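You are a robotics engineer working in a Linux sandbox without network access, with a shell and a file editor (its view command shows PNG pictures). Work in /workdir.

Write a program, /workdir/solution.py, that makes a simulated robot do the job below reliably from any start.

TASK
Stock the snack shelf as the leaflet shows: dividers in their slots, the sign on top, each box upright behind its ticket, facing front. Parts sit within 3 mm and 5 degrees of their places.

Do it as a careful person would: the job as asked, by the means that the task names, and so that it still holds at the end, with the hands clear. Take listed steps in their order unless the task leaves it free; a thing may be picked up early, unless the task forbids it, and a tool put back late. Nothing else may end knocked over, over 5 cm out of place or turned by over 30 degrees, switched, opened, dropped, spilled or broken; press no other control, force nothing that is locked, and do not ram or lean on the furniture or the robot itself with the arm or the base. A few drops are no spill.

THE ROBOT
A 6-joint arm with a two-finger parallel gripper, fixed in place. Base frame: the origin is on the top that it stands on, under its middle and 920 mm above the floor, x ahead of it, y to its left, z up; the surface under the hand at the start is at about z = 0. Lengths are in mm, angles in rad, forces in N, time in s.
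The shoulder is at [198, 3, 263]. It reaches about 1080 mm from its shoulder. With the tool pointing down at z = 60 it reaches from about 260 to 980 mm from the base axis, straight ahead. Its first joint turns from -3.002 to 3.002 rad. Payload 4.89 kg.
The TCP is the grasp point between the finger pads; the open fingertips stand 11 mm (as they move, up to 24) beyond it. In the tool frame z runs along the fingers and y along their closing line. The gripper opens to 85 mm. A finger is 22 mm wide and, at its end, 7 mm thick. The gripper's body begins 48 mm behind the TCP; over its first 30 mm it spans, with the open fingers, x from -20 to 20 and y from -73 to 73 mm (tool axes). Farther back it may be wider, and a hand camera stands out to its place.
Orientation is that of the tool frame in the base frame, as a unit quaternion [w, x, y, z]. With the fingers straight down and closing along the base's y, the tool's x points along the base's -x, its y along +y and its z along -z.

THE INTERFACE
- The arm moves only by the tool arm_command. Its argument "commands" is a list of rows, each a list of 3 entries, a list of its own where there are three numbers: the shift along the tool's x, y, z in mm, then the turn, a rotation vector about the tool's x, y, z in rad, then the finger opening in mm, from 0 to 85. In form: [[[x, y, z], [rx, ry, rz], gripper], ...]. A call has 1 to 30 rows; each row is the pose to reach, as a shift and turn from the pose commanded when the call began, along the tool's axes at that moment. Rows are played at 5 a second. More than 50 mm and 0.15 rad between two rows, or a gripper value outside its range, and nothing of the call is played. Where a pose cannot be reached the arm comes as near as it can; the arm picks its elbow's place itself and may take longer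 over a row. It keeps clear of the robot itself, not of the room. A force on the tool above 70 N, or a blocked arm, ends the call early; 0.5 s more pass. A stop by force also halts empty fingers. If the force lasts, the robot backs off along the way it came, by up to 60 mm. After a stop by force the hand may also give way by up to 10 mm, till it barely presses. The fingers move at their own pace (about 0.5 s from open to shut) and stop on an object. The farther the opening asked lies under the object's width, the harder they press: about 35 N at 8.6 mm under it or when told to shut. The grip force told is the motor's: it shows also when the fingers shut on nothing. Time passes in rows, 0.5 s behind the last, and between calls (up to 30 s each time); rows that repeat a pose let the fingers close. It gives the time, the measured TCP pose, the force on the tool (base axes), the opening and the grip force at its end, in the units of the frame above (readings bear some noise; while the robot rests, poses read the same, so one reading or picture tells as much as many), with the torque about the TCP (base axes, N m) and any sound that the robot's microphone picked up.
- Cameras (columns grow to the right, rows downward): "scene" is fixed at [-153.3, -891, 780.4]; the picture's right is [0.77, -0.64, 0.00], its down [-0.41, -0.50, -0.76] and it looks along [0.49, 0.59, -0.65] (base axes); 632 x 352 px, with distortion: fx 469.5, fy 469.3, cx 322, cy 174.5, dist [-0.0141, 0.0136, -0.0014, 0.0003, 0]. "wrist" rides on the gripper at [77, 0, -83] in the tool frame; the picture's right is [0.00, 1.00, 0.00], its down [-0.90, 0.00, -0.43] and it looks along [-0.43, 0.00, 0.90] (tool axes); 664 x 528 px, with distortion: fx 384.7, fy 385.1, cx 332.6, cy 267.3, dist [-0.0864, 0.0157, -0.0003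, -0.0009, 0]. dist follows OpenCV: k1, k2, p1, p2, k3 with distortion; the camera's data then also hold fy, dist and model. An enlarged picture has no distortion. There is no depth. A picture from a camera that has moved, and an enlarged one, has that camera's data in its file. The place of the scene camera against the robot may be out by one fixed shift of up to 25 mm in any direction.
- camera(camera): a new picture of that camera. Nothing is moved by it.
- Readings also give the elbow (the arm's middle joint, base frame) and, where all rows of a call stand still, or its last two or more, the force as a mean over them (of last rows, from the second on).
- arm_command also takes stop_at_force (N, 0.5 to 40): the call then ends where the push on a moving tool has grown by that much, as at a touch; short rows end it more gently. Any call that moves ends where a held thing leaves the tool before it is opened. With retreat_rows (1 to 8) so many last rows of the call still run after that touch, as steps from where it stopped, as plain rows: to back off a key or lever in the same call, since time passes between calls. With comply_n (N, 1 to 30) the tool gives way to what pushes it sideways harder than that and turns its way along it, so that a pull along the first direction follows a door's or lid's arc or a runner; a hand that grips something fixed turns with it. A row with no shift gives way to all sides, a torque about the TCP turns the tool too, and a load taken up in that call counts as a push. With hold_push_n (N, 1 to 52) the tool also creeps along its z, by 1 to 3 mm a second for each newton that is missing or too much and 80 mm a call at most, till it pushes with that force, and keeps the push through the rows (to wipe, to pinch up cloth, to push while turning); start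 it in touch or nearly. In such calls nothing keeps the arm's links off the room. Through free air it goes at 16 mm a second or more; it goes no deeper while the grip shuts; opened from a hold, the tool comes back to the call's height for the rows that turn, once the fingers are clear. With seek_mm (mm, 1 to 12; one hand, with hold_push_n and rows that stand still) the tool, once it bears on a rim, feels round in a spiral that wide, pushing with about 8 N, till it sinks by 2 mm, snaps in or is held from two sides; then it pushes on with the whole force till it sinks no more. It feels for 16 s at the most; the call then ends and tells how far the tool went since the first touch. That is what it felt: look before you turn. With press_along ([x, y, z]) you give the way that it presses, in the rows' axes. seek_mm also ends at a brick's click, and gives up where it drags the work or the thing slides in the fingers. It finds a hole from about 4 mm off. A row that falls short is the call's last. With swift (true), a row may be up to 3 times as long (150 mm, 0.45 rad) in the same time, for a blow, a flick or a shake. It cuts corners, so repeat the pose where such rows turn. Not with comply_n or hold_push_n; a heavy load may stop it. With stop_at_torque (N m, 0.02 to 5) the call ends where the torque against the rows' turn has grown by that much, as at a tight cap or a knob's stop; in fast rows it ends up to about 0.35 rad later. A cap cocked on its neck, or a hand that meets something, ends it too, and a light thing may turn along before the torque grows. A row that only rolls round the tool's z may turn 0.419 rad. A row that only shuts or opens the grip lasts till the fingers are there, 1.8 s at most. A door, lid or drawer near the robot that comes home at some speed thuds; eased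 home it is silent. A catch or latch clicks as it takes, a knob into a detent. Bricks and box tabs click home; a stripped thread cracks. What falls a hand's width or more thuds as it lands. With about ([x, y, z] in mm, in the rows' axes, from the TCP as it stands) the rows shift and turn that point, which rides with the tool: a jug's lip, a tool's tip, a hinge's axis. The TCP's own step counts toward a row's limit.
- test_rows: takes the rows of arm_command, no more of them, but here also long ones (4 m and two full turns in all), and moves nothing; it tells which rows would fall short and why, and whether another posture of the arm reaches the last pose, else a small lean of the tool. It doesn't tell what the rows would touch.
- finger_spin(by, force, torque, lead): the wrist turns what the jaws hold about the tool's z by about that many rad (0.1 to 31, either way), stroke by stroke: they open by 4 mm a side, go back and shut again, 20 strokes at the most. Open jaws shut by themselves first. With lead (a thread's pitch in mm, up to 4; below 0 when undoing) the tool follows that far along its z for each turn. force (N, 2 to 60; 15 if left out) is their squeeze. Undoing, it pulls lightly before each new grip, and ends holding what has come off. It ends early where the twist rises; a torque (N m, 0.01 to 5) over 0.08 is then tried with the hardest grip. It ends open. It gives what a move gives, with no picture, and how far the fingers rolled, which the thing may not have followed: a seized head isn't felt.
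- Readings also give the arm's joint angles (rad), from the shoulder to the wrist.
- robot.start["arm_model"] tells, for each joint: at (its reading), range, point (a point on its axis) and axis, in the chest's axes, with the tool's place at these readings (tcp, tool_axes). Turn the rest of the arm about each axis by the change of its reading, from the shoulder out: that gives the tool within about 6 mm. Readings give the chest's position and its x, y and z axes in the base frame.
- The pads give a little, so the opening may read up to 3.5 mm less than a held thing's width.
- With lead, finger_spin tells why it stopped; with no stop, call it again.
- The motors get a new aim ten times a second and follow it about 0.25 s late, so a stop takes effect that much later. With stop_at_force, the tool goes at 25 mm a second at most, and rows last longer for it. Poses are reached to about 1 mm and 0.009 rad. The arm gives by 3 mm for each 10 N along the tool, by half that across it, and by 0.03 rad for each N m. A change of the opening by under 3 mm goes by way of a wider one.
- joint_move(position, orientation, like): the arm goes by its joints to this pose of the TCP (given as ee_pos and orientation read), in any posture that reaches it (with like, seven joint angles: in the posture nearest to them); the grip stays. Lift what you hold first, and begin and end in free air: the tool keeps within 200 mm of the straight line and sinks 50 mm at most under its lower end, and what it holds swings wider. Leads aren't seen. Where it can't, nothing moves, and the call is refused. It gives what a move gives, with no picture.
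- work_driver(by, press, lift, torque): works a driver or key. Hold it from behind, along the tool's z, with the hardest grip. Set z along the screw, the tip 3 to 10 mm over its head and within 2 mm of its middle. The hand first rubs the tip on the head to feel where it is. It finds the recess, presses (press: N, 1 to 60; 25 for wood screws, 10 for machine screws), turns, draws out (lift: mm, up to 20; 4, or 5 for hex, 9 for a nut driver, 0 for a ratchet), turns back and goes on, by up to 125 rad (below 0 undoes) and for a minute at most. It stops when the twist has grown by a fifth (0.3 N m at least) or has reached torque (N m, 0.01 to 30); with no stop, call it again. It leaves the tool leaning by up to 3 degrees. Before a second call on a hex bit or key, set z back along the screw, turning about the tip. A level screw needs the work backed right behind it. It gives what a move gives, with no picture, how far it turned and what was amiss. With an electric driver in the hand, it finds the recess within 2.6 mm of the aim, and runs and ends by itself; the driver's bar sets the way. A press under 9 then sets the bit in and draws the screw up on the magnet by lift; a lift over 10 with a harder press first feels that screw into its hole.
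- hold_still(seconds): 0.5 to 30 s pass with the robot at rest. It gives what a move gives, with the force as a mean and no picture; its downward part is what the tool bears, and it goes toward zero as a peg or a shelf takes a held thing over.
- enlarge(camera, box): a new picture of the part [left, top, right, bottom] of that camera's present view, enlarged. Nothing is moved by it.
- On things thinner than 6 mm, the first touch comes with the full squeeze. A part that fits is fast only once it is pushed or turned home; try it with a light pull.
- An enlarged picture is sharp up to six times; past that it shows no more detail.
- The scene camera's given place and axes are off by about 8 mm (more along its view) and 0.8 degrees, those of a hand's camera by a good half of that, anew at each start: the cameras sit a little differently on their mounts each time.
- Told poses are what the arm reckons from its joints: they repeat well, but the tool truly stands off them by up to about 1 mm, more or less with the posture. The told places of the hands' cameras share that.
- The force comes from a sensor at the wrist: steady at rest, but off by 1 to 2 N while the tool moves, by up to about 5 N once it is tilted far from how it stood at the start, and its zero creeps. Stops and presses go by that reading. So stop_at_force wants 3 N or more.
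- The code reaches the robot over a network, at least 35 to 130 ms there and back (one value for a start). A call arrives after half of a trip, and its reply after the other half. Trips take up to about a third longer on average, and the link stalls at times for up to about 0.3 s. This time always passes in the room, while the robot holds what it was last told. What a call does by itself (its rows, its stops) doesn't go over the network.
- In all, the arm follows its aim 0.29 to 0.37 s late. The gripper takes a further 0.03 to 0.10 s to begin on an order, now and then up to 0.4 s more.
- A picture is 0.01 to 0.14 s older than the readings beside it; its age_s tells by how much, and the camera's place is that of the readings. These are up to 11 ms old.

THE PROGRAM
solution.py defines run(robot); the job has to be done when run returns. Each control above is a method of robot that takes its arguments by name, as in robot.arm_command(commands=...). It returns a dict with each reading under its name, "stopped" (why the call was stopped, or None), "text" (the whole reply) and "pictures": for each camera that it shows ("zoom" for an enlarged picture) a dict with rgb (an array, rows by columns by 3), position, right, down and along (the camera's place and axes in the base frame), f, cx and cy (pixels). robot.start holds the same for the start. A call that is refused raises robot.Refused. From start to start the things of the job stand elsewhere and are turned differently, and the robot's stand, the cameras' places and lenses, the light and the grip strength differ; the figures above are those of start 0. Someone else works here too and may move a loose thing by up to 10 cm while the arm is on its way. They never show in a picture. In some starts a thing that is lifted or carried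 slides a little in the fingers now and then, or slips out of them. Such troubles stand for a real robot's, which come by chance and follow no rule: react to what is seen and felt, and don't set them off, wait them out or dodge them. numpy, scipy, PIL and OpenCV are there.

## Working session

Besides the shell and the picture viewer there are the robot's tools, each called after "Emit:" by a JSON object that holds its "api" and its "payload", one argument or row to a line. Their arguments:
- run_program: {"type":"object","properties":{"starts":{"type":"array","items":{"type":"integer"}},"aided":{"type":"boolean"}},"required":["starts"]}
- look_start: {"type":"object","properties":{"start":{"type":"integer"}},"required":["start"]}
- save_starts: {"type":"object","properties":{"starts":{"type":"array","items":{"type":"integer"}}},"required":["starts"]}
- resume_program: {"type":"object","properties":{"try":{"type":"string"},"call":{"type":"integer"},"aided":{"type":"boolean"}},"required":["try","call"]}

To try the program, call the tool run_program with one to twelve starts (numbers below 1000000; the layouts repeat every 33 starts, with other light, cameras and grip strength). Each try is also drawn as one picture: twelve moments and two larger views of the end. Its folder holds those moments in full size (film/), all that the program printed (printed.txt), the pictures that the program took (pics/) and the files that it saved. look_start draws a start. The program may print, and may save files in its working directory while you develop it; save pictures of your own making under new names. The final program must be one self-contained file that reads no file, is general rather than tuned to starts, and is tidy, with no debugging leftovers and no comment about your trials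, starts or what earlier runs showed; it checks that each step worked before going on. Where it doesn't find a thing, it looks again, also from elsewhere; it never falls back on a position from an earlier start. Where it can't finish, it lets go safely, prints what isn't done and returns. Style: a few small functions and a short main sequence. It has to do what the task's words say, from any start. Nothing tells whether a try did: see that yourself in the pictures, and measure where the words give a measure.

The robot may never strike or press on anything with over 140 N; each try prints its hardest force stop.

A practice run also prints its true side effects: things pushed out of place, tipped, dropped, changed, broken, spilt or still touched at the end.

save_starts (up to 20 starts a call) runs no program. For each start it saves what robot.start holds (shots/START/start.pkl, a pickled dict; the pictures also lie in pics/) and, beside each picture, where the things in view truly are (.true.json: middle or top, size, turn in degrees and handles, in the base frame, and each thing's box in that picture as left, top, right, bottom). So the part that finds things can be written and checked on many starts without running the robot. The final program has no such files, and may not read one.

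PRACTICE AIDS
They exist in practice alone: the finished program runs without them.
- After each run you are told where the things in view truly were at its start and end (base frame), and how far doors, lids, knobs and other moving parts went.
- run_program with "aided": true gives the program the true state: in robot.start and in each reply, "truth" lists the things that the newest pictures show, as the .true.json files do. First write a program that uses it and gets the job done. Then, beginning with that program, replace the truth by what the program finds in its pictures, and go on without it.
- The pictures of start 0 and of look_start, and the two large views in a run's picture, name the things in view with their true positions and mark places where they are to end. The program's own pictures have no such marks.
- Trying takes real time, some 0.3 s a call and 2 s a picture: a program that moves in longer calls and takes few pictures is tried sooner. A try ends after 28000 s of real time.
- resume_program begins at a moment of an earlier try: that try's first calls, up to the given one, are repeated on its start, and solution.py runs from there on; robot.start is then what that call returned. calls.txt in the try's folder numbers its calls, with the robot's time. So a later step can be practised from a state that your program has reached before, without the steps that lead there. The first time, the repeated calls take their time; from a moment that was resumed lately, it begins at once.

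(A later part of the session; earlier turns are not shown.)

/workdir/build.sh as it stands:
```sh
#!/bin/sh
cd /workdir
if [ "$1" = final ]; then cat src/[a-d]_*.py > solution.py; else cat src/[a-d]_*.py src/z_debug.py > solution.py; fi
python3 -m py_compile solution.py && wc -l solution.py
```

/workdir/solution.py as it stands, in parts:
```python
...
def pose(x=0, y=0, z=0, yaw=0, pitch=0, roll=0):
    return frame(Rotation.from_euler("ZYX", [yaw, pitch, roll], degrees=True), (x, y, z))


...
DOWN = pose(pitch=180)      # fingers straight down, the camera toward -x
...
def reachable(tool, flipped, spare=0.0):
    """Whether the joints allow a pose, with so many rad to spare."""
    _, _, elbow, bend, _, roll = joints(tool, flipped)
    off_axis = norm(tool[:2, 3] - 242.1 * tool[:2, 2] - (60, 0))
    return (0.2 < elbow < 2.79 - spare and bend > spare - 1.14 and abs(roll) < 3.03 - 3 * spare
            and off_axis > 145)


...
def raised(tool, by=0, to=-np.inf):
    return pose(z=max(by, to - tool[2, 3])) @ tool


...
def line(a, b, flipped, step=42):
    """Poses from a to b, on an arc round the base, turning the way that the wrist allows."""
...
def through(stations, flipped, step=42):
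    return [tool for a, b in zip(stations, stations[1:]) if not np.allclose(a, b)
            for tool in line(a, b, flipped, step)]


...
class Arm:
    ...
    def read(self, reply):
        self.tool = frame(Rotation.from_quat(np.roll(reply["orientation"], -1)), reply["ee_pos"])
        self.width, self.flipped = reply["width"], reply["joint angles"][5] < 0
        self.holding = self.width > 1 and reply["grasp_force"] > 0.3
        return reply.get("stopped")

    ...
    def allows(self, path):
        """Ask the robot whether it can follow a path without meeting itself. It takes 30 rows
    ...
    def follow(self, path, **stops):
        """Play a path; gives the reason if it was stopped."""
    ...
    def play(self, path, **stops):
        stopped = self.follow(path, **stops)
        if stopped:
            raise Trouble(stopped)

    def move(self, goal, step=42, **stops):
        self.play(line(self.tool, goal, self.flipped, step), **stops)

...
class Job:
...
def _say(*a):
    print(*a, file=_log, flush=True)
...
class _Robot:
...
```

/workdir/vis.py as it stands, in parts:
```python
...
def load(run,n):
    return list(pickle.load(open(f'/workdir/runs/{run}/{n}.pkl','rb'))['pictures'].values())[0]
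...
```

Emit:
{"api": "run_program", "payload": {
  "starts": [167,168,170,48],
  "aided": true
}}

```text
start 167: the program ran to its end; ended at 384 s after 251 calls; force stops 0; side effects: none; picture: runs/066_start167/film.png
truly, at the start (base frame, mm): stepped snack shelf middle [358.0, 43.0, 56.0], turned -90.0 degrees; gummy box middle [291.0, 507.0, 34.0], turned 78.0 degrees; shelf divider middle [293.0, 414.0, 30.0], turned -89.0 degrees; mint box middle [368.0, 347.0, 39.0], turned -134.0 degrees; shelf divider middle [293.0, 384.0, 30.0], turned -89.0 degrees; toffee box middle [437.0, 365.0, 37.0], turned -87.0 degrees; shelf divider middle [288.0, -332.0, 30.0], turned -87.0 degrees; fig roll box middle [357.0, -277.0, 41.0], turned -90.0 degrees; shelf divider middle [286.0, -302.0, 30.0], turned -87.0 degrees; almond box middle [381.0, -392.0, 38.0], turned -74.0 degrees; pretzel box middle [436.0, 479.0, 54.0], turned -90.0 degrees; shelf divider middle [293.0, 354.0, 30.0], turned -89.0 degrees; wafer box middle [372.0, 491.0, 52.0], turned -38.0 degrees; shelf divider middle [294.0, 324.0, 30.0], turned -89.0 degrees; cocoa box middle [435.0, -387.0, 56.0], turned -85.0 degrees; shelf divider middle [285.0, -272.0, 30.0], turned -87.0 degrees
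truly, at the end (base frame, mm): stepped snack shelf middle [358.0, 43.0, 56.0], turned -90.0 degrees; gummy box middle [291.0, 507.0, 34.0], turned 78.0 degrees; shelf divider middle [293.0, 414.0, 30.0], turned -89.0 degrees; mint box middle [368.0, 347.0, 39.0], turned -134.0 degrees; shelf divider middle [293.0, 384.0, 30.0], turned -89.0 degrees; toffee box middle [437.0, 365.0, 37.0], turned -87.0 degrees; shelf divider middle [288.0, -332.0, 30.0], turned -87.0 degrees; fig roll box middle [357.0, -277.0, 41.0], turned -90.0 degrees; shelf divider middle [286.0, -302.0, 30.0], turned -87.0 degrees; almond box middle [381.0, -392.0, 38.0], turned -74.0 degrees; pretzel box middle [436.0, 479.0, 54.0], turned -90.0 degrees; shelf divider middle [293.0, 354.0, 30.0], turned -89.0 degrees; wafer box middle [372.0, 491.0, 52.0], turned -38.0 degrees; shelf divider middle [294.0, 324.0, 30.0], turned -89.0 degrees; cocoa box middle [435.0, -387.0, 56.0], turned -85.0 degrees; shelf divider middle [285.0, -272.0, 30.0], turned -87.0 degrees

start 168: the program ran to its end; ended at 362 s after 251 calls; force stops 0; side effects: none; picture: runs/066_start168/film.png
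truly, at the start (base frame, mm): stepped snack shelf middle [344.0, -57.0, 56.0], turned -90.0 degrees; gummy box middle [261.0, 359.0, 34.0], turned -125.0 degrees; shelf divider middle [247.0, 292.0, 30.0], turned -92.0 degrees; mint box middle [308.0, 250.0, 39.0], turned -88.0 degrees; shelf divider middle [246.0, 262.0, 30.0], turned -92.0 degrees; toffee box middle [389.0, 236.0, 37.0], turned -90.0 degrees; shelf divider middle [277.0, -425.0, 30.0], turned -94.0 degrees; fig roll box middle [352.0, -379.0, 41.0], turned -97.0 degrees; shelf divider middle [279.0, -395.0, 30.0], turned -94.0 degrees; almond box middle [345.0, -492.0, 38.0], turned -93.0 degrees; pretzel box middle [393.0, 350.0, 54.0], turned -93.0 degrees; shelf divider middle [245.0, 232.0, 30.0], turned -92.0 degrees; wafer box middle [321.0, 353.0, 52.0], turned -95.0 degrees; shelf divider middle [244.0, 202.0, 30.0], turned -92.0 degrees; cocoa box middle [417.0, -497.0, 56.0], turned -92.0 degrees; shelf divider middle [281.0, -365.0, 30.0], turned -94.0 degrees
truly, at the end (base frame, mm): stepped snack shelf middle [344.0, -57.0, 56.0], turned -90.0 degrees; gummy box middle [261.0, 359.0, 34.0], turned -125.0 degrees; shelf divider middle [277.0, -425.0, 30.0], turned -94.0 degrees; fig roll box middle [353.0, -379.0, 41.0], turned -97.0 degrees; shelf divider middle [279.0, -395.0, 30.0], turned -94.0 degrees; almond box middle [345.0, -493.0, 38.0], turned -93.0 degrees; wafer box middle [321.0, 353.0, 52.0], turned -95.0 degrees; cocoa box middle [417.0, -497.0, 56.0], turned -92.0 degrees; shelf divider middle [281.0, -365.0, 30.0], turned -94.0 degrees; oat box middle [272.0, -499.0, 50.0], turned -92.0 degrees; shelf divider middle [283.0, -335.0, 30.0], turned -94.0 degrees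; cheese bite box middle [425.0, -382.0, 54.0], turned -94.0 degrees; stock tray middle [344.0, -435.0, 8.0], turned -94.0 degrees; snack shelf leaflet middle [585.0, -470.0, 133.0], turned -90.0 degrees; sponge middle [170.0, -395.0, 16.0]; can of tuna middle [167.0, -245.0, 19.0], turned -90.0 degrees

start 170: the program ran to its end; ended at 362 s after 248 calls; force stops 0; side effects: none; picture: runs/066_start170/film.png
truly, at the start (base frame, mm): stepped snack shelf middle [369.0, -13.0, 56.0], turned -89.0 degrees; gummy box middle [316.0, 429.0, 34.0], turned -91.0 degrees; shelf divider middle [311.0, 355.0, 30.0], turned -93.0 degrees; mint box middle [380.0, 300.0, 39.0], turned -92.0 degrees; shelf divider middle [310.0, 325.0, 30.0], turned -93.0 degrees; toffee box middle [452.0, 296.0, 37.0], turned -91.0 degrees; shelf divider middle [277.0, -348.0, 30.0], turned -92.0 degrees; fig roll box middle [351.0, -300.0, 41.0], turned -95.0 degrees; shelf divider middle [278.0, -318.0, 30.0], turned -92.0 degrees; almond box middle [339.0, -425.0, 38.0], turned -122.0 degrees; pretzel box middle [459.0, 409.0, 54.0], turned -94.0 degrees; shelf divider middle [308.0, 295.0, 30.0], turned -93.0 degrees; wafer box middle [406.0, 417.0, 52.0], turned 88.0 degrees; shelf divider middle [306.0, 265.0, 30.0], turned -93.0 degrees; cocoa box middle [419.0, -417.0, 56.0], turned -90.0 degrees; shelf divider middle [280.0, -288.0, 30.0], turned -92.0 degrees
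truly, at the end (base frame, mm): stepped snack shelf middle [369.0, -13.0, 56.0], turned -89.0 degrees; gummy box middle [316.0, 429.0, 34.0], turned -91.0 degrees; shelf divider middle [311.0, 355.0, 30.0], turned -93.0 degrees; mint box middle [380.0, 300.0, 39.0], turned -92.0 degrees; shelf divider middle [310.0, 325.0, 30.0], turned -93.0 degrees; toffee box middle [452.0, 296.0, 37.0], turned -91.0 degrees; shelf divider middle [277.0, -348.0, 30.0], turned -92.0 degrees; fig roll box middle [351.0, -300.0, 41.0], turned -95.0 degrees; shelf divider middle [278.0, -318.0, 30.0], turned -92.0 degrees; almond box middle [339.0, -425.0, 38.0], turned -122.0 degrees; pretzel box middle [459.0, 409.0, 54.0], turned -94.0 degrees; shelf divider middle [308.0, 295.0, 30.0], turned -93.0 degrees; wafer box middle [406.0, 417.0, 52.0], turned 88.0 degrees; shelf divider middle [306.0, 265.0, 30.0], turned -93.0 degrees; cocoa box middle [419.0, -417.0, 56.0], turned -90.0 degrees; shelf divider middle [280.0, -288.0, 30.0], turned -92.0 degrees

start 48: the program ran to its end; ended at 378 s after 248 calls; force stops 0; side effects: none; picture: runs/066_start48/film.png
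truly, at the start (base frame, mm): stepped snack shelf middle [350.0, -30.0, 56.0], turned -92.0 degrees; gummy box middle [316.0, 382.0, 34.0], turned 77.0 degrees; shelf divider middle [313.0, 322.0, 30.0], turned -87.0 degrees; mint box middle [387.0, 275.0, 39.0], turned -86.0 degrees; shelf divider middle [314.0, 292.0, 30.0], turned -87.0 degrees; toffee box middle [459.0, 279.0, 37.0], turned -85.0 degrees; shelf divider middle [271.0, -406.0, 30.0], turned -91.0 degrees; fig roll box middle [344.0, -356.0, 41.0], turned -94.0 degrees; shelf divider middle [271.0, -376.0, 30.0], turned -91.0 degrees; almond box middle [342.0, -470.0, 38.0], turned -90.0 degrees; pretzel box middle [453.0, 393.0, 54.0], turned -88.0 degrees; shelf divider middle [316.0, 262.0, 30.0], turned -87.0 degrees; wafer box middle [381.0, 389.0, 52.0], turned -90.0 degrees; shelf divider middle [317.0, 232.0, 30.0], turned -87.0 degrees; cocoa box middle [414.0, -471.0, 56.0], turned -89.0 degrees; shelf divider middle [272.0, -346.0, 30.0], turned -91.0 degrees
truly, at the end (base frame, mm): stepped snack shelf middle [350.0, -30.0, 56.0], turned -92.0 degrees; gummy box middle [316.0, 382.0, 34.0], turned 77.0 degrees; shelf divider middle [313.0, 322.0, 30.0], turned -87.0 degrees; mint box middle [387.0, 275.0, 39.0], turned -86.0 degrees; shelf divider middle [314.0, 292.0, 30.0], turned -87.0 degrees; toffee box middle [459.0, 279.0, 37.0], turned -85.0 degrees; shelf divider middle [271.0, -406.0, 30.0], turned -91.0 degrees; fig roll box middle [344.0, -356.0, 41.0], turned -94.0 degrees; shelf divider middle [271.0, -376.0, 30.0], turned -91.0 degrees; almond box middle [342.0, -470.0, 38.0], turned -90.0 degrees; pretzel box middle [453.0, 393.0, 54.0], turned -88.0 degrees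; shelf divider middle [316.0, 262.0, 30.0], turned -87.0 degrees; wafer box middle [381.0, 389.0, 52.0], turned -90.0 degrees; shelf divider middle [317.0, 232.0, 30.0], turned -87.0 degrees; cocoa box middle [414.0, -471.0, 56.0], turned -89.0 degrees; shelf divider middle [272.0, -346.0, 30.0], turned -91.0 degrees
```

```bash
cd /workdir; for r in runs/066*; do echo $r; grep "^P" $r/log.txt; cat $r/printed.txt | tail -3; done
```

```text
runs/066_start167
P ask29.20 30.0/1.1(1.5) 30.0/1.6(1.6) 30.0/0.4(1.6) 30.0/1.1(1.6) 30.0/1.9(1.6) 30.0/0.2(1.6) 30.0/1.1(1.6) 30.0/1.8(1.5) 30.0/0.4(1.6) 30.0/1.7(1.6)
P ask28.80 30.0/2.2(1.5) 30.0/1.9(1.6) 30.0/1.9(1.6) 30.0/2.3(1.6) 30.0/2.3(1.6) 30.0/1.8(1.6) 30.0/2.6(1.6) 30.0/2.0(1.5) 30.0/2.5(1.6) 30.0/2.0(1.6)
P ask28.50 30.0/4.6(1.8) 30.0/2.8(1.6) 30.0/4.5(1.8) 30.0/2.6(1.6) 30.0/4.3(2.2) 30.0/2.9(1.6) 30.0/4.6(1.8) 30.0/2.4(1.5) 30.0/2.5(1.8) 30.0/4.2(1.8)
P ask28.15 30.0/4.7(2.5) 30.0/4.4(2.5) 30.0/5.0(2.5) 30.0/4.5(2.5) 30.0/4.6(2.3) 30.0/4.4(2.3) 30.0/4.6(2.5) 30.0/4.7(2.5) 30.0/4.0(1.8) 30.0/4.2(2.3)
P ask27.70 30.0/4.4(1.6) 30.0/4.2(1.6) 30.0/4.5(1.6) 30.0/3.7(1.6) 30.0/4.7(1.8) 30.0/4.3(1.5) 30.0/4.6(1.6) 30.0/4.5(1.6) 30.0/4.5(1.6) 30.0/4.5(1.6)
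P from60 30.0/2.4(1.6) 30.0/2.4(1.6) 30.0/2.3(1.6) 30.0/2.4(1.5) 30.0/2.3(1.7) 30.0/2.1(1.6) 30.0/1.9(1.6) 30.0/1.5(1.6) 30.0/2.7(1.6) 30.0/2.2(1.6)
P from37 30.0/2.1(1.6) 30.0/2.2(1.6) 30.0/2.2(1.5) 30.0/2.2(1.6) 30.0/1.9(1.6) 30.0/1.8(1.6) 30.0/2.0(1.6) 30.0/2.1(1.6) 30.0/1.7(1.6) 30.0/2.0(1.6)
P moving 30.0/2.4(2.0) 30.0/2.1(1.8) 30.0/2.3(1.8) 30.0/1.8(1.7) 30.0/2.0(1.8) 30.0/2.1(1.8) 30.0/1.7(1.7) 30.0/1.9(1.8) 30.0/2.0(1.8) 30.0/2.3(1.8)
P ramp 30.0/2.0(2.0) 30.0/1.2(1.9) 30.0/2.0(2.2) 30.0/2.2(2.2) 30.0/2.0(2.2) 30.0/1.8(2.0) 30.0/1.8(2.2) 30.0/2.5(2.2) 30.0/2.8(2.0) 30.0/2.1(2.2)
P stopf 30.0/2.4(1.5) 30.0/2.0(1.6) 30.0/2.8(1.6) 30.0/2.5(1.6) 30.0/1.8(1.6) 30.0/2.3(1.6) 30.0/2.1(1.5) 30.0/1.8(1.6) 30.0/2.1(1.6) 30.0/1.5(1.5)
runs/066_start168
P ask29.20 30.0/1.7(1.5) 30.0/0.4(1.5) 30.0/3.3(1.5) 30.0/0.9(1.6) 30.0/2.6(1.5) 30.0/0.2(1.6) 30.0/3.4(1.5) 30.0/0.3(1.5) 30.0/3.4(1.6) 30.0/0.5(1.5)
P ask28.80 30.0/2.3(1.6) 30.0/3.2(1.5) 30.0/3.7(1.5) 30.0/3.1(1.6) 30.0/3.9(1.5) 30.0/3.3(1.6) 30.0/3.5(1.5) 30.0/3.7(1.5) 30.0/3.2(1.6) 30.0/3.6(1.5)
P ask28.50 30.0/3.8(1.6) 30.0/3.9(1.5) 30.0/3.6(1.5) 30.0/3.9(1.6) 30.0/3.3(1.5) 30.0/3.3(1.5) 30.0/3.6(1.5) 30.0/3.5(1.5) 30.0/3.4(1.6) 30.0/3.5(1.5)
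P ask28.15 29.5/7.3(1.8) 30.0/4.2(1.5) 29.5/7.3(2.2) 30.0/4.0(1.5) 29.5/7.3(1.7) 30.0/4.4(1.6) 29.5/7.1(1.7) 30.0/4.1(1.5) 29.5/6.7(1.8) 30.0/4.3(1.5)
P ask27.70 29.5/6.5(1.6) 29.5/6.9(1.5) 29.5/7.1(1.5) 29.5/7.3(1.5) 29.5/7.3(1.9) 29.5/7.6(1.5) 29.5/7.0(1.5) 29.5/6.6(1.5) 29.5/7.6(1.6) 29.5/7.5(1.5)
P from60 30.0/4.0(1.6) 30.0/3.7(1.5) 30.0/3.4(1.5) 30.0/3.3(2.0) 30.0/3.1(1.5) 30.0/3.5(1.5) 30.0/3.2(1.5) 30.0/3.5(2.1) 30.0/3.6(1.6) 30.0/3.3(1.9)
P from37 30.0/3.4(1.6) 30.0/3.4(1.5) 30.0/3.2(1.5) 30.0/3.0(1.6) 30.0/3.6(1.5) 30.0/3.2(1.6) 30.0/3.3(1.5) 30.0/3.5(1.5) 30.0/3.8(1.6) 30.0/3.7(1.5)
P moving 30.0/3.6(1.7) 30.0/3.4(1.7) 30.0/3.7(1.7) 30.0/3.4(1.8) 30.0/3.4(1.7) 30.0/3.4(1.7) 30.0/3.4(1.7) 30.0/3.9(1.7) 30.0/2.9(1.8) 30.0/3.6(1.7)
P ramp 30.0/3.6(2.2) 30.0/4.4(1.9) 30.0/3.6(2.1) 30.0/3.7(2.1) 30.0/3.2(2.4) 30.0/3.4(2.1) 30.0/4.0(2.1) 30.0/3.5(2.1) 30.0/3.9(2.1) 30.0/2.7(2.0)
P stopf 30.0/3.7(1.5) 30.0/3.5(1.5) 30.0/3.5(1.5) 30.0/2.8(1.5) 30.0/3.7(1.6) 30.0/3.6(1.5) 30.0/3.2(1.5) 30.0/3.8(1.6) 30.0/3.4(1.5) 30.0/3.6(1.6)
runs/066_start170
P ask29.20 30.1/1.5(1.6) 30.1/1.9(1.5) 30.1/0.4(1.5) 30.1/1.2(1.5) 30.1/0.5(1.6) 30.1/1.9(1.6) 30.1/0.3(1.5) 30.1/1.3(1.5) 30.1/0.1(1.6) 30.1/1.4(1.6)
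P ask28.80 30.1/1.8(1.6) 30.1/1.9(1.5) 30.1/2.2(1.5) 30.1/1.8(1.5) 30.1/1.7(1.6) 30.1/1.7(1.5) 30.1/2.1(1.5) 30.1/2.1(1.5) 30.1/1.9(1.6) 30.1/1.7(1.6)
P ask28.50 30.1/4.0(1.7) 30.1/2.1(1.5) 30.1/3.9(1.7) 30.1/2.2(1.6) 30.1/4.0(1.8) 30.1/2.1(1.5) 30.1/4.4(1.7) 30.1/2.1(1.6) 30.1/4.3(1.9) 30.1/2.3(1.5)
P ask28.15 30.1/3.5(1.5) 30.1/5.5(1.7) 30.1/5.3(1.8) 30.1/5.5(1.6) 30.1/5.4(1.7) 30.1/5.0(1.7) 30.1/5.3(1.7) 30.1/4.9(1.8) 30.1/5.4(1.8) 30.1/5.9(1.7)
P ask27.70 30.1/4.9(1.6) 30.1/4.1(1.5) 30.1/4.2(1.6) 30.1/4.1(1.6) 30.1/4.4(1.5) 30.1/3.8(1.5) 30.1/3.7(1.5) 30.1/3.9(1.6) 30.1/3.5(1.6) 30.1/4.4(1.5)
P from60 30.1/2.5(1.5) 30.1/1.9(1.5) 30.1/1.6(1.6) 30.1/2.5(1.6) 30.1/1.9(1.5) 30.1/2.1(1.5) 30.1/1.6(1.5) 30.1/1.9(1.6) 30.1/2.0(1.5) 30.1/2.2(1.5)
P from37 30.1/2.6(1.3) 30.1/1.9(1.6) 30.1/1.7(1.6) 30.1/1.6(1.6) 30.1/2.5(1.3) 30.1/1.7(1.5) 30.1/2.0(1.8) 30.1/1.9(1.5) 30.1/2.0(1.6) 30.1/1.8(1.6)
P moving 30.1/1.8(1.8) 30.1/1.2(1.7) 30.1/2.5(1.7) 30.1/1.9(1.8) 30.1/2.4(1.7) 30.1/1.9(1.8) 30.1/1.9(1.7) 30.1/1.8(1.7) 30.1/1.7(1.7) 30.1/2.2(1.8)
P ramp 30.1/2.1(2.6) 30.1/1.7(1.9) 30.1/1.0(2.2) 30.1/0.9(2.2) 30.1/2.1(1.9) 30.1/1.7(2.1) 30.1/1.2(2.1) 30.1/1.2(2.2) 30.1/0.7(2.1) 30.1/2.5(2.8)
P stopf 30.1/2.2(1.5) 30.1/1.6(1.5) 30.1/1.6(1.6) 30.1/2.3(1.5) 30.1/1.9(1.5) 30.1/2.0(1.6) 30.1/1.9(1.6) 30.1/1.7(1.5) 30.1/1.8(1.5) 30.1/1.8(1.5)
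runs/066_start48
P ask29.20 30.0/2.3(1.6) 30.0/0.3(1.6) 30.0/3.0(1.6) 30.0/0.3(1.6) 30.0/3.8(1.6) 30.0/0.6(1.6) 30.0/2.9(1.5) 30.0/0.9(1.6) 30.0/2.7(1.6) 30.0/0.9(1.6)
P ask28.80 30.0/3.3(2.0)L 30.0/4.0(1.6) 30.0/4.0(1.6) 30.0/3.7(1.6) 30.0/3.9(1.6) 30.0/4.0(1.6) 30.0/4.3(1.6) 30.0/4.2(1.6) 30.0/4.2(1.6) 30.0/4.2(1.6)
P ask28.50 30.0/4.9(1.8) 30.0/4.4(2.5) 30.0/5.1(1.7) 30.0/4.8(2.3) 30.0/4.9(1.8) 30.0/4.3(1.8) 30.0/4.4(1.8) 30.0/5.2(1.8) 30.0/4.4(1.7) 30.0/5.0(1.8)
P ask28.15 29.7/8.2(1.8) 29.7/8.4(2.3) 29.7/10.3(1.8) 29.7/8.4(1.7) 29.7/10.1(1.8) 29.7/10.9(2.0) 29.7/7.3(2.5) 29.7/9.9(1.8) 29.7/9.8(1.9) 29.7/10.6(2.0)
P ask27.70 29.7/10.3(1.8) 29.7/11.1(1.8) 29.7/10.6(1.8) 29.7/10.7(1.8) 29.7/11.0(1.8) 29.7/11.0(1.8) 29.7/10.4(1.7) 29.7/10.8(1.8) 29.7/10.3(1.8) 29.7/10.2(1.8)
P from60 30.0/2.1(1.6) 30.0/3.5(1.7) 30.0/3.4(1.6) 30.0/3.8(1.6) 30.0/3.7(1.5) 30.0/3.9(1.6) 30.0/4.1(1.6) 30.0/3.8(1.6) 30.0/3.7(1.6) 30.0/3.6(1.6)
P from37 30.0/3.4(1.5) 30.0/4.1(1.6) 30.0/4.3(1.6) 30.0/3.7(1.6) 30.0/4.4(1.6) 30.0/4.0(1.4) 30.0/4.0(1.6) 30.0/3.8(1.6) 30.0/3.1(1.6) 30.0/3.7(1.6)
P moving 30.0/4.0(1.8) 30.0/3.4(1.8) 30.0/3.4(1.8) 30.0/4.0(1.8) 30.0/3.7(1.8) 30.0/3.2(1.8) 30.0/3.9(1.8) 30.0/3.7(1.8) 30.0/3.7(1.9) 30.0/4.3(1.8)
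P ramp 30.0/3.4(2.0) 30.0/3.3(2.2) 30.0/1.8(2.0) 30.0/3.4(2.2) 30.0/3.4(2.2) 30.0/3.9(2.2) 30.0/4.6(2.2) 30.0/4.1(2.2) 30.0/4.4(2.2) 30.0/4.5(2.4)
P stopf 30.0/4.4(1.6) 30.0/3.8(1.6) 30.0/4.0(1.6) 30.0/4.2(1.6) 30.0/3.8(1.6) 30.0/3.8(1.6) 30.0/3.5(1.5) 30.0/3.8(1.6) 30.0/3.6(1.6) 30.0/2.9(1.6)
```

```bash
cd /workdir && cat > tmp/probe5.py <<'EOF'

def run(robot):
    R=_Robot(robot); job=Job(R); arm=job.arm; T=[0]
    truth={t["name"]:t for t in robot.start["truth"]}
    def g(rows,**k):
        r=robot.arm_command(commands=[[[0,0,z],[0,0,0],float(v)] for z,v in rows],**k)
        dt=r["clock"]-T[0];T[0]=r["clock"];arm.read(r)
        return r["width"],r["grasp_force"],dt,bool(r["stopped"])
    for name,h,a in (("wafer box",96,28.8),("fig roll box",74,27.6),("gummy box",60,27.6)):
        if name not in truth: continue
        t=truth[name]; x,y,_=t["centre"]
        cands=[pose(x,y,4+h-(5 if h>90 else 10),t["yaw"]+90+k)@DOWN for k in (0,180)]
        done=False
        for grasp in cands:
            up=raised(grasp,to=230)
            path=through([arm.tool,raised(arm.tool,to=290),raised(grasp,to=290),up],False)
            arm.opening=44
            if all(reachable(p,False,0.02) for p in path+[grasp]) and arm.allows(path+[grasp]):
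                done=True;break
        if not done: _say("P",name,"skipped");continue
        try: arm.play(path);arm.move(raised(grasp,30),20);arm.move(grasp,5,stop_at_force=6)
        except Trouble as e: _say("P",name,e);arm.follow(line(arm.tool,up,False));continue
        out=[];kinds="MSR"
        for i in range(60):
            k=kinds[i%3]
            dz=grasp[2,3]-arm.tool[2,3]
            lift={"S":0,"M":4,"R":9}[k]
            g([(-dz-lift,44+0.13*(i%7))])
            if k=="S": r=g([(0,a)]*3)
            elif k=="M": r=g([(4,a)]*3)
            else: r=g([(3,38),(6,33),(9,a),(9,a),(9,a)])
            out.append("%s%.1f/%.1f(%.1f)%s"%(k,*r[:3],"L"*r[3]))
            if r[1]<0.35 and r[0]<a+0.6:
                g([(0,44)]);r=g([(0,a)]*3);out.append("chk%.1f/%.1f"%r[:2])
                if r[1]<0.35: break
        _say("P",name,*out)
        g([(0,44)]);arm.opening=44;arm.follow(line(arm.tool,up,False))
EOF
./build.sh; cat tmp/probe5.py >> solution.py; python3 - <<'EOF'
import pickle
s=pickle.load(open('shots/3/start.pkl','rb'))
import json,glob
print([ (t['name'],t.get('centre'),t.get('yaw')) for t in json.load(open(glob.glob('shots/3/**/*scene*.true.json',recursive=True)[0]))][:8] if 0 else '')
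d=pickle.load(open('runs/065_start168/v055.pkl','rb'));print(d['truth'][:3])
EOF
```

```text
1387 solution.py

[{'name': 'stepped snack shelf', 'centre': [344.0, -57.0, 56.0], 'size': [406.0, 153.0, 112.0], 'yaw': -90.0, 'tilt': 0, 'foot_top_z': [0.0, 112.0]}, {'name': 'gummy box', 'centre': [261.0, 361.0, 34.0], 'size': [54.0, 30.0, 60.0], 'yaw': -126.0, 'tilt': 0, 'foot_top_z': [4.0, 64.0]}, {'name': 'shelf divider', 'centre': [366.0, -171.0, 90.0], 'size': [4.0, 34.0, 52.0], 'yaw': -89.0, 'tilt': 0, 'foot_top_z': [64.0, 116.0]}]
```

```bash
cd /workdir && sed -i 's/t\["yaw"\]+90+k/t["yaw"]+k/' tmp/probe5.py && ./build.sh && cat tmp/probe5.py >> solution.py
```

```text
1387 solution.py
```

Emit:
{"api": "run_program", "payload": {
  "starts": [167,168,170,48,133,20,58,169],
  "aided": true
}}

```text
start 167: the program ran to its end; ended at 269 s after 175 calls; force stops 0; side effects: none; picture: runs/067_start167/film.png
truly, at the start (base frame, mm): stepped snack shelf middle [358.0, 43.0, 56.0], turned -90.0 degrees; gummy box middle [291.0, 507.0, 34.0], turned 78.0 degrees; shelf divider middle [293.0, 414.0, 30.0], turned -89.0 degrees; mint box middle [368.0, 347.0, 39.0], turned -134.0 degrees; shelf divider middle [293.0, 384.0, 30.0], turned -89.0 degrees; toffee box middle [437.0, 365.0, 37.0], turned -87.0 degrees; shelf divider middle [288.0, -332.0, 30.0], turned -87.0 degrees; fig roll box middle [357.0, -277.0, 41.0], turned -90.0 degrees; shelf divider middle [286.0, -302.0, 30.0], turned -87.0 degrees; almond box middle [381.0, -392.0, 38.0], turned -74.0 degrees; pretzel box middle [436.0, 479.0, 54.0], turned -90.0 degrees; shelf divider middle [293.0, 354.0, 30.0], turned -89.0 degrees; wafer box middle [372.0, 491.0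, 52.0], turned -38.0 degrees; shelf divider middle [294.0, 324.0, 30.0], turned -89.0 degrees; cocoa box middle [435.0, -387.0, 56.0], turned -85.0 degrees; shelf divider middle [285.0, -272.0, 30.0], turned -87.0 degrees
truly, at the end (base frame, mm): stepped snack shelf middle [358.0, 43.0, 56.0], turned -90.0 degrees; gummy box middle [291.0, 507.0, 34.0], turned 78.0 degrees; shelf divider middle [293.0, 414.0, 30.0], turned -89.0 degrees; mint box middle [368.0, 347.0, 39.0], turned -134.0 degrees; shelf divider middle [293.0, 384.0, 30.0], turned -89.0 degrees; toffee box middle [437.0, 365.0, 37.0], turned -87.0 degrees; shelf divider middle [288.0, -332.0, 30.0], turned -87.0 degrees; fig roll box middle [359.0, -277.0, 41.0], turned -90.0 degrees; shelf divider middle [286.0, -302.0, 30.0], turned -87.0 degrees; almond box middle [381.0, -392.0, 38.0], turned -74.0 degrees; pretzel box middle [436.0, 479.0, 54.0], turned -90.0 degrees; shelf divider middle [294.0, 354.0, 30.0], turned -89.0 degrees; wafer box middle [372.0, 492.0, 52.0], turned -38.0 degrees; shelf divider middle [294.0, 324.0, 30.0], turned -89.0 degrees; cocoa box middle [435.0, -387.0, 56.0], turned -85.0 degrees; shelf divider middle [285.0, -272.0, 30.0], turned -87.0 degrees

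start 168: the program ran to its end; ended at 66 s after 41 calls; force stops 0; side effects: snack wafer broken; snack fig broken; picture: runs/067_start168/film.png
truly, at the start (base frame, mm): stepped snack shelf middle [344.0, -57.0, 56.0], turned -90.0 degrees; gummy box middle [261.0, 359.0, 34.0], turned -125.0 degrees; shelf divider middle [247.0, 292.0, 30.0], turned -92.0 degrees; mint box middle [308.0, 250.0, 39.0], turned -88.0 degrees; shelf divider middle [246.0, 262.0, 30.0], turned -92.0 degrees; toffee box middle [389.0, 236.0, 37.0], turned -90.0 degrees; shelf divider middle [277.0, -425.0, 30.0], turned -94.0 degrees; fig roll box middle [352.0, -379.0, 41.0], turned -97.0 degrees; shelf divider middle [279.0, -395.0, 30.0], turned -94.0 degrees; almond box middle [345.0, -492.0, 38.0], turned -93.0 degrees; pretzel box middle [393.0, 350.0, 54.0], turned -93.0 degrees; shelf divider middle [245.0, 232.0, 30.0], turned -92.0 degrees; wafer box middle [321.0, 353.0, 52.0], turned -95.0 degrees; shelf divider middle [244.0, 202.0, 30.0], turned -92.0 degrees; cocoa box middle [417.0, -497.0, 56.0], turned -92.0 degrees; shelf divider middle [281.0, -365.0, 30.0], turned -94.0 degrees
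truly, at the end (base frame, mm): stepped snack shelf middle [344.0, -57.0, 56.0], turned -90.0 degrees; gummy box middle [261.0, 359.0, 34.0], turned -125.0 degrees; shelf divider middle [247.0, 292.0, 30.0], turned -92.0 degrees; mint box middle [308.0, 250.0, 39.0], turned -88.0 degrees; shelf divider middle [246.0, 262.0, 30.0], turned -92.0 degrees; toffee box middle [389.0, 236.0, 37.0], turned -90.0 degrees; shelf divider middle [277.0, -425.0, 30.0], turned -94.0 degrees; fig roll box middle [352.0, -379.0, 41.0], turned -97.0 degrees; shelf divider middle [279.0, -395.0, 30.0], turned -94.0 degrees; almond box middle [345.0, -492.0, 38.0], turned -93.0 degrees; pretzel box middle [393.0, 350.0, 54.0], turned -93.0 degrees; shelf divider middle [245.0, 232.0, 30.0], turned -92.0 degrees; wafer box middle [322.0, 353.0, 52.0], turned -95.0 degrees; shelf divider middle [244.0, 202.0, 30.0], turned -92.0 degrees; cocoa box middle [417.0, -497.0, 56.0], turned -92.0 degrees; shelf divider middle [281.0, -365.0, 30.0], turned -94.0 degrees

start 170: the program ran to its end; ended at 350 s after 234 calls; force stops 0; side effects: none; picture: runs/067_start170/film.png
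truly, at the start (base frame, mm): stepped snack shelf middle [369.0, -13.0, 56.0], turned -89.0 degrees; gummy box middle [316.0, 429.0, 34.0], turned -91.0 degrees; shelf divider middle [311.0, 355.0, 30.0], turned -93.0 degrees; mint box middle [380.0, 300.0, 39.0], turned -92.0 degrees; shelf divider middle [310.0, 325.0, 30.0], turned -93.0 degrees; toffee box middle [452.0, 296.0, 37.0], turned -91.0 degrees; shelf divider middle [277.0, -348.0, 30.0], turned -92.0 degrees; fig roll box middle [351.0, -300.0, 41.0], turned -95.0 degrees; shelf divider middle [278.0, -318.0, 30.0], turned -92.0 degrees; almond box middle [339.0, -425.0, 38.0], turned -122.0 degrees; pretzel box middle [459.0, 409.0, 54.0], turned -94.0 degrees; shelf divider middle [308.0, 295.0, 30.0], turned -93.0 degrees; wafer box middle [406.0, 417.0, 52.0], turned 88.0 degrees; shelf divider middle [306.0, 265.0, 30.0], turned -93.0 degrees; cocoa box middle [419.0, -417.0, 56.0], turned -90.0 degrees; shelf divider middle [280.0, -288.0, 30.0], turned -92.0 degrees
truly, at the end (base frame, mm): stepped snack shelf middle [369.0, -13.0, 56.0], turned -89.0 degrees; gummy box middle [314.0, 429.0, 34.0], turned -91.0 degrees; shelf divider middle [311.0, 355.0, 30.0], turned -93.0 degrees; mint box middle [380.0, 300.0, 39.0], turned -92.0 degrees; shelf divider middle [310.0, 325.0, 30.0], turned -93.0 degrees; toffee box middle [452.0, 296.0, 37.0], turned -91.0 degrees; fig roll box middle [352.0, -300.0, 41.0], turned -95.0 degrees; almond box middle [339.0, -425.0, 38.0], turned -122.0 degrees; pretzel box middle [459.0, 409.0, 54.0], turned -94.0 degrees; shelf divider middle [308.0, 295.0, 30.0], turned -93.0 degrees; wafer box middle [406.0, 417.0, 52.0], turned 88.0 degrees; shelf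 divider middle [306.0, 265.0, 30.0], turned -93.0 degrees; oat box middle [275.0, -422.0, 50.0], turned -90.0 degrees; header sign middle [515.0, 349.0, 77.0], turned -93.0 degrees; stock tray middle [404.0, 356.0, 14.0], turned -93.0 degrees; camera power brick middle [195.0, 535.0, 15.0], turned -90.0 degrees

start 48: the program ran to its end; ended at 233 s after 148 calls; force stops 0; side effects: snack wafer broken; picture: runs/067_start48/film.png
truly, at the start (base frame, mm): stepped snack shelf middle [350.0, -30.0, 56.0], turned -92.0 degrees; gummy box middle [316.0, 382.0, 34.0], turned 77.0 degrees; shelf divider middle [313.0, 322.0, 30.0], turned -87.0 degrees; mint box middle [387.0, 275.0, 39.0], turned -86.0 degrees; shelf divider middle [314.0, 292.0, 30.0], turned -87.0 degrees; toffee box middle [459.0, 279.0, 37.0], turned -85.0 degrees; shelf divider middle [271.0, -406.0, 30.0], turned -91.0 degrees; fig roll box middle [344.0, -356.0, 41.0], turned -94.0 degrees; shelf divider middle [271.0, -376.0, 30.0], turned -91.0 degrees; almond box middle [342.0, -470.0, 38.0], turned -90.0 degrees; pretzel box middle [453.0, 393.0, 54.0], turned -88.0 degrees; shelf divider middle [316.0, 262.0, 30.0], turned -87.0 degrees; wafer box middle [381.0, 389.0, 52.0], turned -90.0 degrees; shelf divider middle [317.0, 232.0, 30.0], turned -87.0 degrees; cocoa box middle [414.0, -471.0, 56.0], turned -89.0 degrees; shelf divider middle [272.0, -346.0, 30.0], turned -91.0 degrees
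truly, at the end (base frame, mm): stepped snack shelf middle [350.0, -30.0, 56.0], turned -92.0 degrees; gummy box middle [316.0, 382.0, 34.0], turned 77.0 degrees; shelf divider middle [313.0, 322.0, 30.0], turned -87.0 degrees; mint box middle [387.0, 275.0, 39.0], turned -86.0 degrees; shelf divider middle [314.0, 292.0, 30.0], turned -87.0 degrees; toffee box middle [459.0, 279.0, 37.0], turned -85.0 degrees; shelf divider middle [271.0, -406.0, 30.0], turned -91.0 degrees; fig roll box middle [347.0, -356.0, 41.0], turned -94.0 degrees; almond box middle [342.0, -470.0, 38.0], turned -90.0 degrees; pretzel box middle [453.0, 393.0, 54.0], turned -88.0 degrees; shelf divider middle [316.0, 262.0, 30.0], turned -87.0 degrees; wafer box middle [382.0, 389.0, 52.0], turned -90.0 degrees; shelf divider middle [317.0, 232.0, 30.0], turned -87.0 degrees; cocoa box middle [414.0, -471.0, 56.0], turned -89.0 degrees; oat box middle [279.0, -464.0, 50.0], turned 0.0 degrees; cheese bite box middle [416.0, -357.0, 54.0], turned -92.0 degrees

start 133: the program ran to its end; ended at 184 s after 124 calls; force stops 0; side effects: none; picture: runs/067_start133/film.png
truly, at the start (base frame, mm): stepped snack shelf middle [277.0, 185.0, 56.0], turned -49.0 degrees; gummy box middle [-52.0, 458.0, 34.0], turned -40.0 degrees; shelf divider middle [3.0, 409.0, 30.0], turned -42.0 degrees; mint box middle [89.0, 428.0, 39.0], turned -41.0 degrees; shelf divider middle [25.0, 389.0, 30.0], turned -42.0 degrees; shelf divider middle [502.0, -96.0, 30.0], turned -43.0 degrees; fig roll box middle [514.0, -8.0, 41.0], turned -46.0 degrees; shelf divider middle [480.0, -75.0, 30.0], turned -43.0 degrees; almond box middle [598.0, -85.0, 38.0], turned -42.0 degrees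; pretzel box middle [69.0, 557.0, 54.0], turned 150.0 degrees; shelf divider middle [47.0, 368.0, 30.0], turned -42.0 degrees; wafer box middle [-2.0, 493.0, 52.0], turned -71.0 degrees; shelf divider middle [70.0, 348.0, 30.0], turned -42.0 degrees; cocoa box middle [646.0, -32.0, 56.0], turned -41.0 degrees; shelf divider middle [458.0, -55.0, 30.0], turned -43.0 degrees; oat box middle [557.0, -146.0, 50.0], turned -41.0 degrees
truly, at the end (base frame, mm): stepped snack shelf middle [277.0, 185.0, 56.0], turned -49.0 degrees; gummy box middle [-52.0, 458.0, 34.0], turned -40.0 degrees; shelf divider middle [3.0, 409.0, 30.0], turned -42.0 degrees; mint box middle [89.0, 428.0, 39.0], turned -41.0 degrees; shelf divider middle [25.0, 389.0, 30.0], turned -42.0 degrees; toffee box middle [129.0, 480.0, 37.0], turned -123.0 degrees; shelf divider middle [502.0, -96.0, 30.0], turned -43.0 degrees; fig roll box middle [514.0, -8.0, 41.0], turned -46.0 degrees; shelf divider middle [480.0, -75.0, 30.0], turned -43.0 degrees; almond box middle [598.0, -85.0, 38.0], turned -42.0 degrees; pretzel box middle [69.0, 557.0, 54.0], turned 150.0 degrees; shelf divider middle [47.0, 368.0, 30.0], turned -42.0 degrees; wafer box middle [-1.0, 492.0, 52.0], turned -71.0 degrees; shelf divider middle [70.0, 348.0, 30.0], turned -42.0 degrees; cocoa box middle [646.0, -32.0, 56.0], turned -41.0 degrees; shelf divider middle [458.0, -55.0, 30.0], turned -43.0 degrees

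start 20: the program ran to its end; ended at 265 s after 174 calls; force stops 0; side effects: snack fig broken; picture: runs/067_start20/film.png
truly, at the start (base frame, mm): stepped snack shelf middle [350.0, -32.0, 56.0], turned -88.0 degrees; gummy box middle [310.0, 428.0, 34.0], turned -98.0 degrees; shelf divider middle [297.0, 355.0, 30.0], turned -100.0 degrees; mint box middle [359.0, 292.0, 39.0], turned -99.0 degrees; shelf divider middle [292.0, 325.0, 30.0], turned -100.0 degrees; toffee box middle [416.0, 292.0, 37.0], turned -98.0 degrees; shelf divider middle [287.0, -407.0, 30.0], turned -94.0 degrees; fig roll box middle [362.0, -361.0, 41.0], turned -97.0 degrees; shelf divider middle [289.0, -377.0, 30.0], turned -94.0 degrees; almond box middle [354.0, -475.0, 38.0], turned -93.0 degrees; pretzel box middle [450.0, 392.0, 54.0], turned -101.0 degrees; shelf divider middle [287.0, 296.0, 30.0], turned -100.0 degrees; wafer box middle [372.0, 417.0, 52.0], turned -60.0 degrees; shelf divider middle [282.0, 266.0, 30.0], turned -100.0 degrees; cocoa box middle [426.0, -480.0, 56.0], turned -92.0 degrees; shelf divider middle [291.0, -347.0, 30.0], turned -94.0 degrees
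truly, at the end (base frame, mm): stepped snack shelf middle [350.0, -32.0, 56.0], turned -88.0 degrees; gummy box middle [310.0, 428.0, 34.0], turned -98.0 degrees; shelf divider middle [298.0, 355.0, 30.0], turned -100.0 degrees; mint box middle [360.0, 292.0, 39.0], turned -99.0 degrees; shelf divider middle [292.0, 326.0, 30.0], turned -100.0 degrees; toffee box middle [416.0, 292.0, 37.0], turned -98.0 degrees; shelf divider middle [287.0, -407.0, 30.0], turned -94.0 degrees; fig roll box middle [363.0, -361.0, 41.0], turned -97.0 degrees; shelf divider middle [289.0, -377.0, 30.0], turned -94.0 degrees; almond box middle [354.0, -475.0, 38.0], turned -93.0 degrees; pretzel box middle [450.0, 392.0, 54.0], turned -101.0 degrees; shelf divider middle [287.0, 296.0, 30.0], turned -100.0 degrees; wafer box middle [373.0, 417.0, 52.0], turned -60.0 degrees; shelf divider middle [282.0, 266.0, 30.0], turned -100.0 degrees; cocoa box middle [426.0, -480.0, 56.0], turned -92.0 degrees; shelf divider middle [291.0, -347.0, 30.0], turned -94.0 degrees

start 58: the program ran to its end; ended at 254 s after 162 calls; force stops 0; side effects: none; picture: runs/067_start58/film.png
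truly, at the start (base frame, mm): stepped snack shelf middle [322.0, -167.0, 56.0], turned -89.0 degrees; gummy box middle [299.0, 257.0, 34.0], turned -148.0 degrees; shelf divider middle [302.0, 206.0, 30.0], turned -96.0 degrees; mint box middle [368.0, 147.0, 39.0], turned -95.0 degrees; shelf divider middle [299.0, 176.0, 30.0], turned -96.0 degrees; toffee box middle [440.0, 140.0, 37.0], turned -94.0 degrees; shelf divider middle [282.0, -542.0, 30.0], turned -92.0 degrees; fig roll box middle [356.0, -494.0, 41.0], turned -95.0 degrees; shelf divider middle [283.0, -512.0, 30.0], turned -92.0 degrees; almond box middle [351.0, -608.0, 38.0], turned -91.0 degrees; pretzel box middle [466.0, 234.0, 54.0], turned -104.0 degrees; shelf divider middle [296.0, 146.0, 30.0], turned -96.0 degrees; wafer box middle [380.0, 261.0, 52.0], turned -99.0 degrees; shelf divider middle [292.0, 116.0, 30.0], turned -96.0 degrees; cocoa box middle [423.0, -611.0, 56.0], turned -90.0 degrees; shelf divider middle [284.0, -482.0, 30.0], turned -92.0 degrees
truly, at the end (base frame, mm): stepped snack shelf middle [322.0, -167.0, 56.0], turned -89.0 degrees; gummy box middle [299.0, 257.0, 34.0], turned -148.0 degrees; shelf divider middle [302.0, 206.0, 30.0], turned -96.0 degrees; mint box middle [368.0, 147.0, 39.0], turned -95.0 degrees; shelf divider middle [299.0, 176.0, 30.0], turned -96.0 degrees; toffee box middle [440.0, 140.0, 37.0], turned -94.0 degrees; shelf divider middle [282.0, -542.0, 30.0], turned -92.0 degrees; fig roll box middle [357.0, -495.0, 41.0], turned -95.0 degrees; shelf divider middle [283.0, -512.0, 30.0], turned -92.0 degrees; almond box middle [351.0, -608.0, 38.0], turned -91.0 degrees; pretzel box middle [466.0, 234.0, 54.0], turned -104.0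 degrees; shelf divider middle [296.0, 146.0, 30.0], turned -96.0 degrees; wafer box middle [381.0, 261.0, 52.0], turned -99.0 degrees; shelf divider middle [292.0, 116.0, 30.0], turned -96.0 degrees; cocoa box middle [423.0, -611.0, 56.0], turned -90.0 degrees; shelf divider middle [284.0, -482.0, 30.0], turned -92.0 degrees

start 169: the program ran to its end; ended at 310 s after 219 calls; force stops 0; side effects: snack fig broken; picture: runs/067_start169/film.png
truly, at the start (base frame, mm): stepped snack shelf middle [342.0, 27.0, 56.0], turned -93.0 degrees; gummy box middle [234.0, 445.0, 34.0], turned -78.0 degrees; shelf divider middle [247.0, 372.0, 30.0], turned -80.0 degrees; mint box middle [326.0, 334.0, 39.0], turned -79.0 degrees; shelf divider middle [252.0, 342.0, 30.0], turned -80.0 degrees; toffee box middle [397.0, 346.0, 37.0], turned -78.0 degrees; shelf divider middle [290.0, -345.0, 30.0], turned -89.0 degrees; fig roll box middle [361.0, -293.0, 41.0], turned -92.0 degrees; shelf divider middle [290.0, -315.0, 30.0], turned -89.0 degrees; almond box middle [364.0, -407.0, 38.0], turned -88.0 degrees; pretzel box middle [378.0, 458.0, 54.0], turned -81.0 degrees; shelf divider middle [257.0, 313.0, 30.0], turned -80.0 degrees; wafer box middle [307.0, 446.0, 52.0], turned -83.0 degrees; shelf divider middle [262.0, 283.0, 30.0], turned -80.0 degrees; cocoa box middle [436.0, -405.0, 56.0], turned -87.0 degrees; shelf divider middle [289.0, -285.0, 30.0], turned -89.0 degrees
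truly, at the end (base frame, mm): stepped snack shelf middle [342.0, 27.0, 56.0], turned -93.0 degrees; gummy box middle [234.0, 444.0, 34.0], turned -78.0 degrees; shelf divider middle [247.0, 372.0, 30.0], turned -80.0 degrees; mint box middle [326.0, 334.0, 39.0], turned -79.0 degrees; shelf divider middle [252.0, 342.0, 30.0], turned -80.0 degrees; toffee box middle [397.0, 346.0, 37.0], turned -78.0 degrees; shelf divider middle [290.0, -345.0, 30.0], turned -89.0 degrees; fig roll box middle [362.0, -292.0, 41.0], turned -92.0 degrees; shelf divider middle [290.0, -315.0, 30.0], turned -89.0 degrees; almond box middle [364.0, -407.0, 38.0], turned -88.0 degrees; pretzel box middle [378.0, 458.0, 54.0], turned -81.0 degrees; shelf divider middle [257.0, 313.0, 30.0], turned -80.0 degrees; wafer box middle [307.0, 447.0, 52.0], turned -83.0 degrees; shelf divider middle [262.0, 283.0, 30.0], turned -80.0 degrees; cocoa box middle [436.0, -405.0, 56.0], turned -87.0 degrees; shelf divider middle [289.0, -285.0, 30.0], turned -89.0 degrees
```

```bash
cd /workdir; for r in runs/067*; do echo $r; grep "^P" $r/log.txt | awk '{s=$1" "$2" n="NF; for(i=3;i<=NF;i++){ if($i~/L$/||$i~/chk/||$i~/skip/||$i~/[SM].*\((1\.[89]|2\..)\)/ || i<7) s=s" "i":"$i}; print s}' | cut -c1-420; cat $r/printed.txt | tail -3; done
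```

```text
runs/067_start133
P wafer n=55 3:box 4:M29.4/1.2(1.3) 5:S29.4/1.9(1.5) 6:R29.4/2.8(1.8) 54:R28.8/0.1(2.4)L 55:chk28.8/0.0
P fig n=36 3:roll 4:box 5:stopped 6:in
P gummy n=35 3:box 4:stopped 5:in 6:row
runs/067_start167
P wafer n=45 3:box 4:M29.6/2.0(1.4) 5:S29.6/1.9(1.6) 6:R29.6/2.9(1.8) 42:R29.3/0.8(2.2)L 45:chk29.3/0.1
P fig n=39 3:roll 4:box 5:M27.6/1.1(1.5)L 6:S27.9/1.0(1.6) 8:M28.9/2.4(1.3)L 12:S27.2/2.1(1.8) 19:R27.9/0.0(2.1)L 20:chk27.6/0.7 24:M27.9/0.5(1.7)L 27:chk28.3/0.9 35:S28.3/0.4(2.0) 37:chk27.9/0.7 38:M27.6/0.0(1.9)L 39:chk27.6/0.2
P gummy n=35 3:box 4:stopped 5:in 6:row
runs/067_start168
P wafer n=7 3:box 4:M29.5/1.8(1.4) 5:S29.5/3.2(1.5) 6:R29.3/0.0(1.8)L 7:chk29.3/0.0
P fig n=10 3:roll 4:box 5:M27.6/1.4(1.5)L 6:S28.0/0.7(1.5) 8:M31.6/0.0(1.5)L 10:chk27.6/0.0
P gummy n=35 3:box 4:stopped 5:in 6:row
runs/067_start169
P wafer n=63 3:box 4:M29.6/2.9(1.3) 5:S29.6/3.0(1.5) 6:R29.6/4.0(1.7) 55:M29.6/3.6(1.3)L
P fig n=25 3:roll 4:box 5:M28.1/1.6(1.3) 6:S26.6/2.6(1.7) 7:R28.1/1.3(1.6)L 10:R31.1/1.3(1.6)L 16:R27.8/0.6(1.6)L 19:R28.1/1.3(1.8)L 24:S28.1/0.0(1.8)L 25:chk28.1/0.1
P gummy n=20 3:box 4:M28.5/0.3(1.9) 5:S27.8/1.5(1.4) 6:R27.8/1.4(1.7) 12:R28.1/1.0(1.5)L 13:M31.1/0.2(1.3)L 14:S27.4/1.7(2.1) 15:R31.1/0.0(1.8)L 16:M28.5/1.6(1.5)L 18:R27.8/1.6(1.7)L 19:M28.1/0.1(1.8)L 20:chk28.1/0.0
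runs/067_start170
P wafer n=5 3:box 4:M28.5/0.1(2.0) 5:chk28.5/0.1
P fig n=46 3:roll 4:box 5:M28.5/1.7(1.3) 6:S27.5/1.7(1.7) 23:M28.0/1.1(1.8)L 24:S28.0/0.1(1.8)L 25:chk28.5/0.5 42:chk28.0/0.7 46:chk28.5/0.3
P gummy n=65 3:box 4:M28.0/1.1(1.3) 5:S27.5/1.6(1.7) 6:R28.5/0.7(2.1)L 8:S27.5/1.7(1.8) 13:M28.8/0.6(1.9)L 19:M28.0/1.0(1.9)L 20:S28.0/0.4(1.9)L 21:R30.4/0.0(2.2)L 23:S30.4/0.1(2.0)L 25:M28.0/1.0(2.0)L 28:M30.1/0.2(1.8)L 29:S28.5/0.5(1.8)L 36:R28.0/0.4(2.4)L 40:M30.4/0.1(1.8)L 51:R28.5/0.5(2.5)L 55:chk28.5/1.3 57:S28.8/0.6(2.0) 59:M28.5/0.8(2.0) 62:chk28.5/1.6
runs/067_start20
P wafer n=63 3:box 4:M29.6/2.4(1.4) 5:S29.6/3.3(1.6) 6:R29.6/3.3(1.8) 9:R29.6/3.5(1.7)L 10:M29.6/2.3(2.1) 59:S28.9/8.2(1.8)
P fig n=20 3:roll 4:box 5:M28.1/2.1(1.4) 6:S26.8/2.8(1.5) 7:R28.1/1.5(1.6)L 8:M30.4/0.0(1.5)L 10:R28.1/1.2(1.6)L 16:R28.9/4.3(1.9)L 17:M27.6/0.9(2.0) 18:S28.3/0.1(1.6)L 20:chk28.1/0.1
P gummy n=35 3:box 4:stopped 5:in 6:row
runs/067_start48
P wafer n=6 3:box 4:M34.5/1.1(1.8)L 5:S29.1/0.2(1.6) 6:chk29.1/0.0
P fig n=64 3:roll 4:box 5:M27.6/1.6(1.4) 6:S27.3/1.8(1.8) 8:M28.5/4.8(1.5)L 9:S27.3/1.7(1.9) 10:R30.3/0.0(1.8)L 12:S26.7/1.8(1.8) 15:S27.3/2.2(1.8) 16:R27.6/1.1(1.6)L 17:M28.8/3.6(1.3)L 21:S27.3/2.5(1.8) 22:R29.7/2.3(1.7)L 23:M27.6/1.5(1.4)L 27:S26.7/2.9(1.8) 28:R30.3/0.0(1.6)L 31:R27.9/2.5(1.7)L 33:S27.3/2.1(1.8) 35:M28.8/4.4(1.5)L 36:S26.7/2.1(1.8) 37:R30.3/0.2(1.7)L 38:M27.6/1.8(1.4)L 39:S26.7/1.9(1.9) 40:R27.9/1.
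P gummy n=35 3:box 4:stopped 5:in 6:row
runs/067_start58
P wafer n=5 3:box 4:M28.8/0.0(2.0)L 5:chk28.8/0.1
P fig n=64 3:roll 4:box 5:M27.1/1.9(1.4) 6:S28.1/1.1(1.5) 8:M28.8/2.5(1.6)L 9:S27.6/1.3(1.8) 15:S27.6/2.0(1.8) 25:R28.8/2.3(1.6)L 26:M28.1/1.3(1.4)L 27:S27.1/1.4(1.8) 30:S27.6/1.7(1.8) 37:R28.8/2.3(1.7)L 38:M30.4/2.3(1.4)L 40:R28.3/1.5(1.9)L 42:S27.1/1.4(1.8) 50:M28.3/0.0(2.2)
P gummy n=11 3:box 4:M27.6/1.8(1.3) 5:S28.1/1.0(1.6) 6:R28.1/1.2(1.7) 7:M28.1/0.5(1.8)L 10:M28.1/0.1(1.9)L 11:chk28.1/0.1
```

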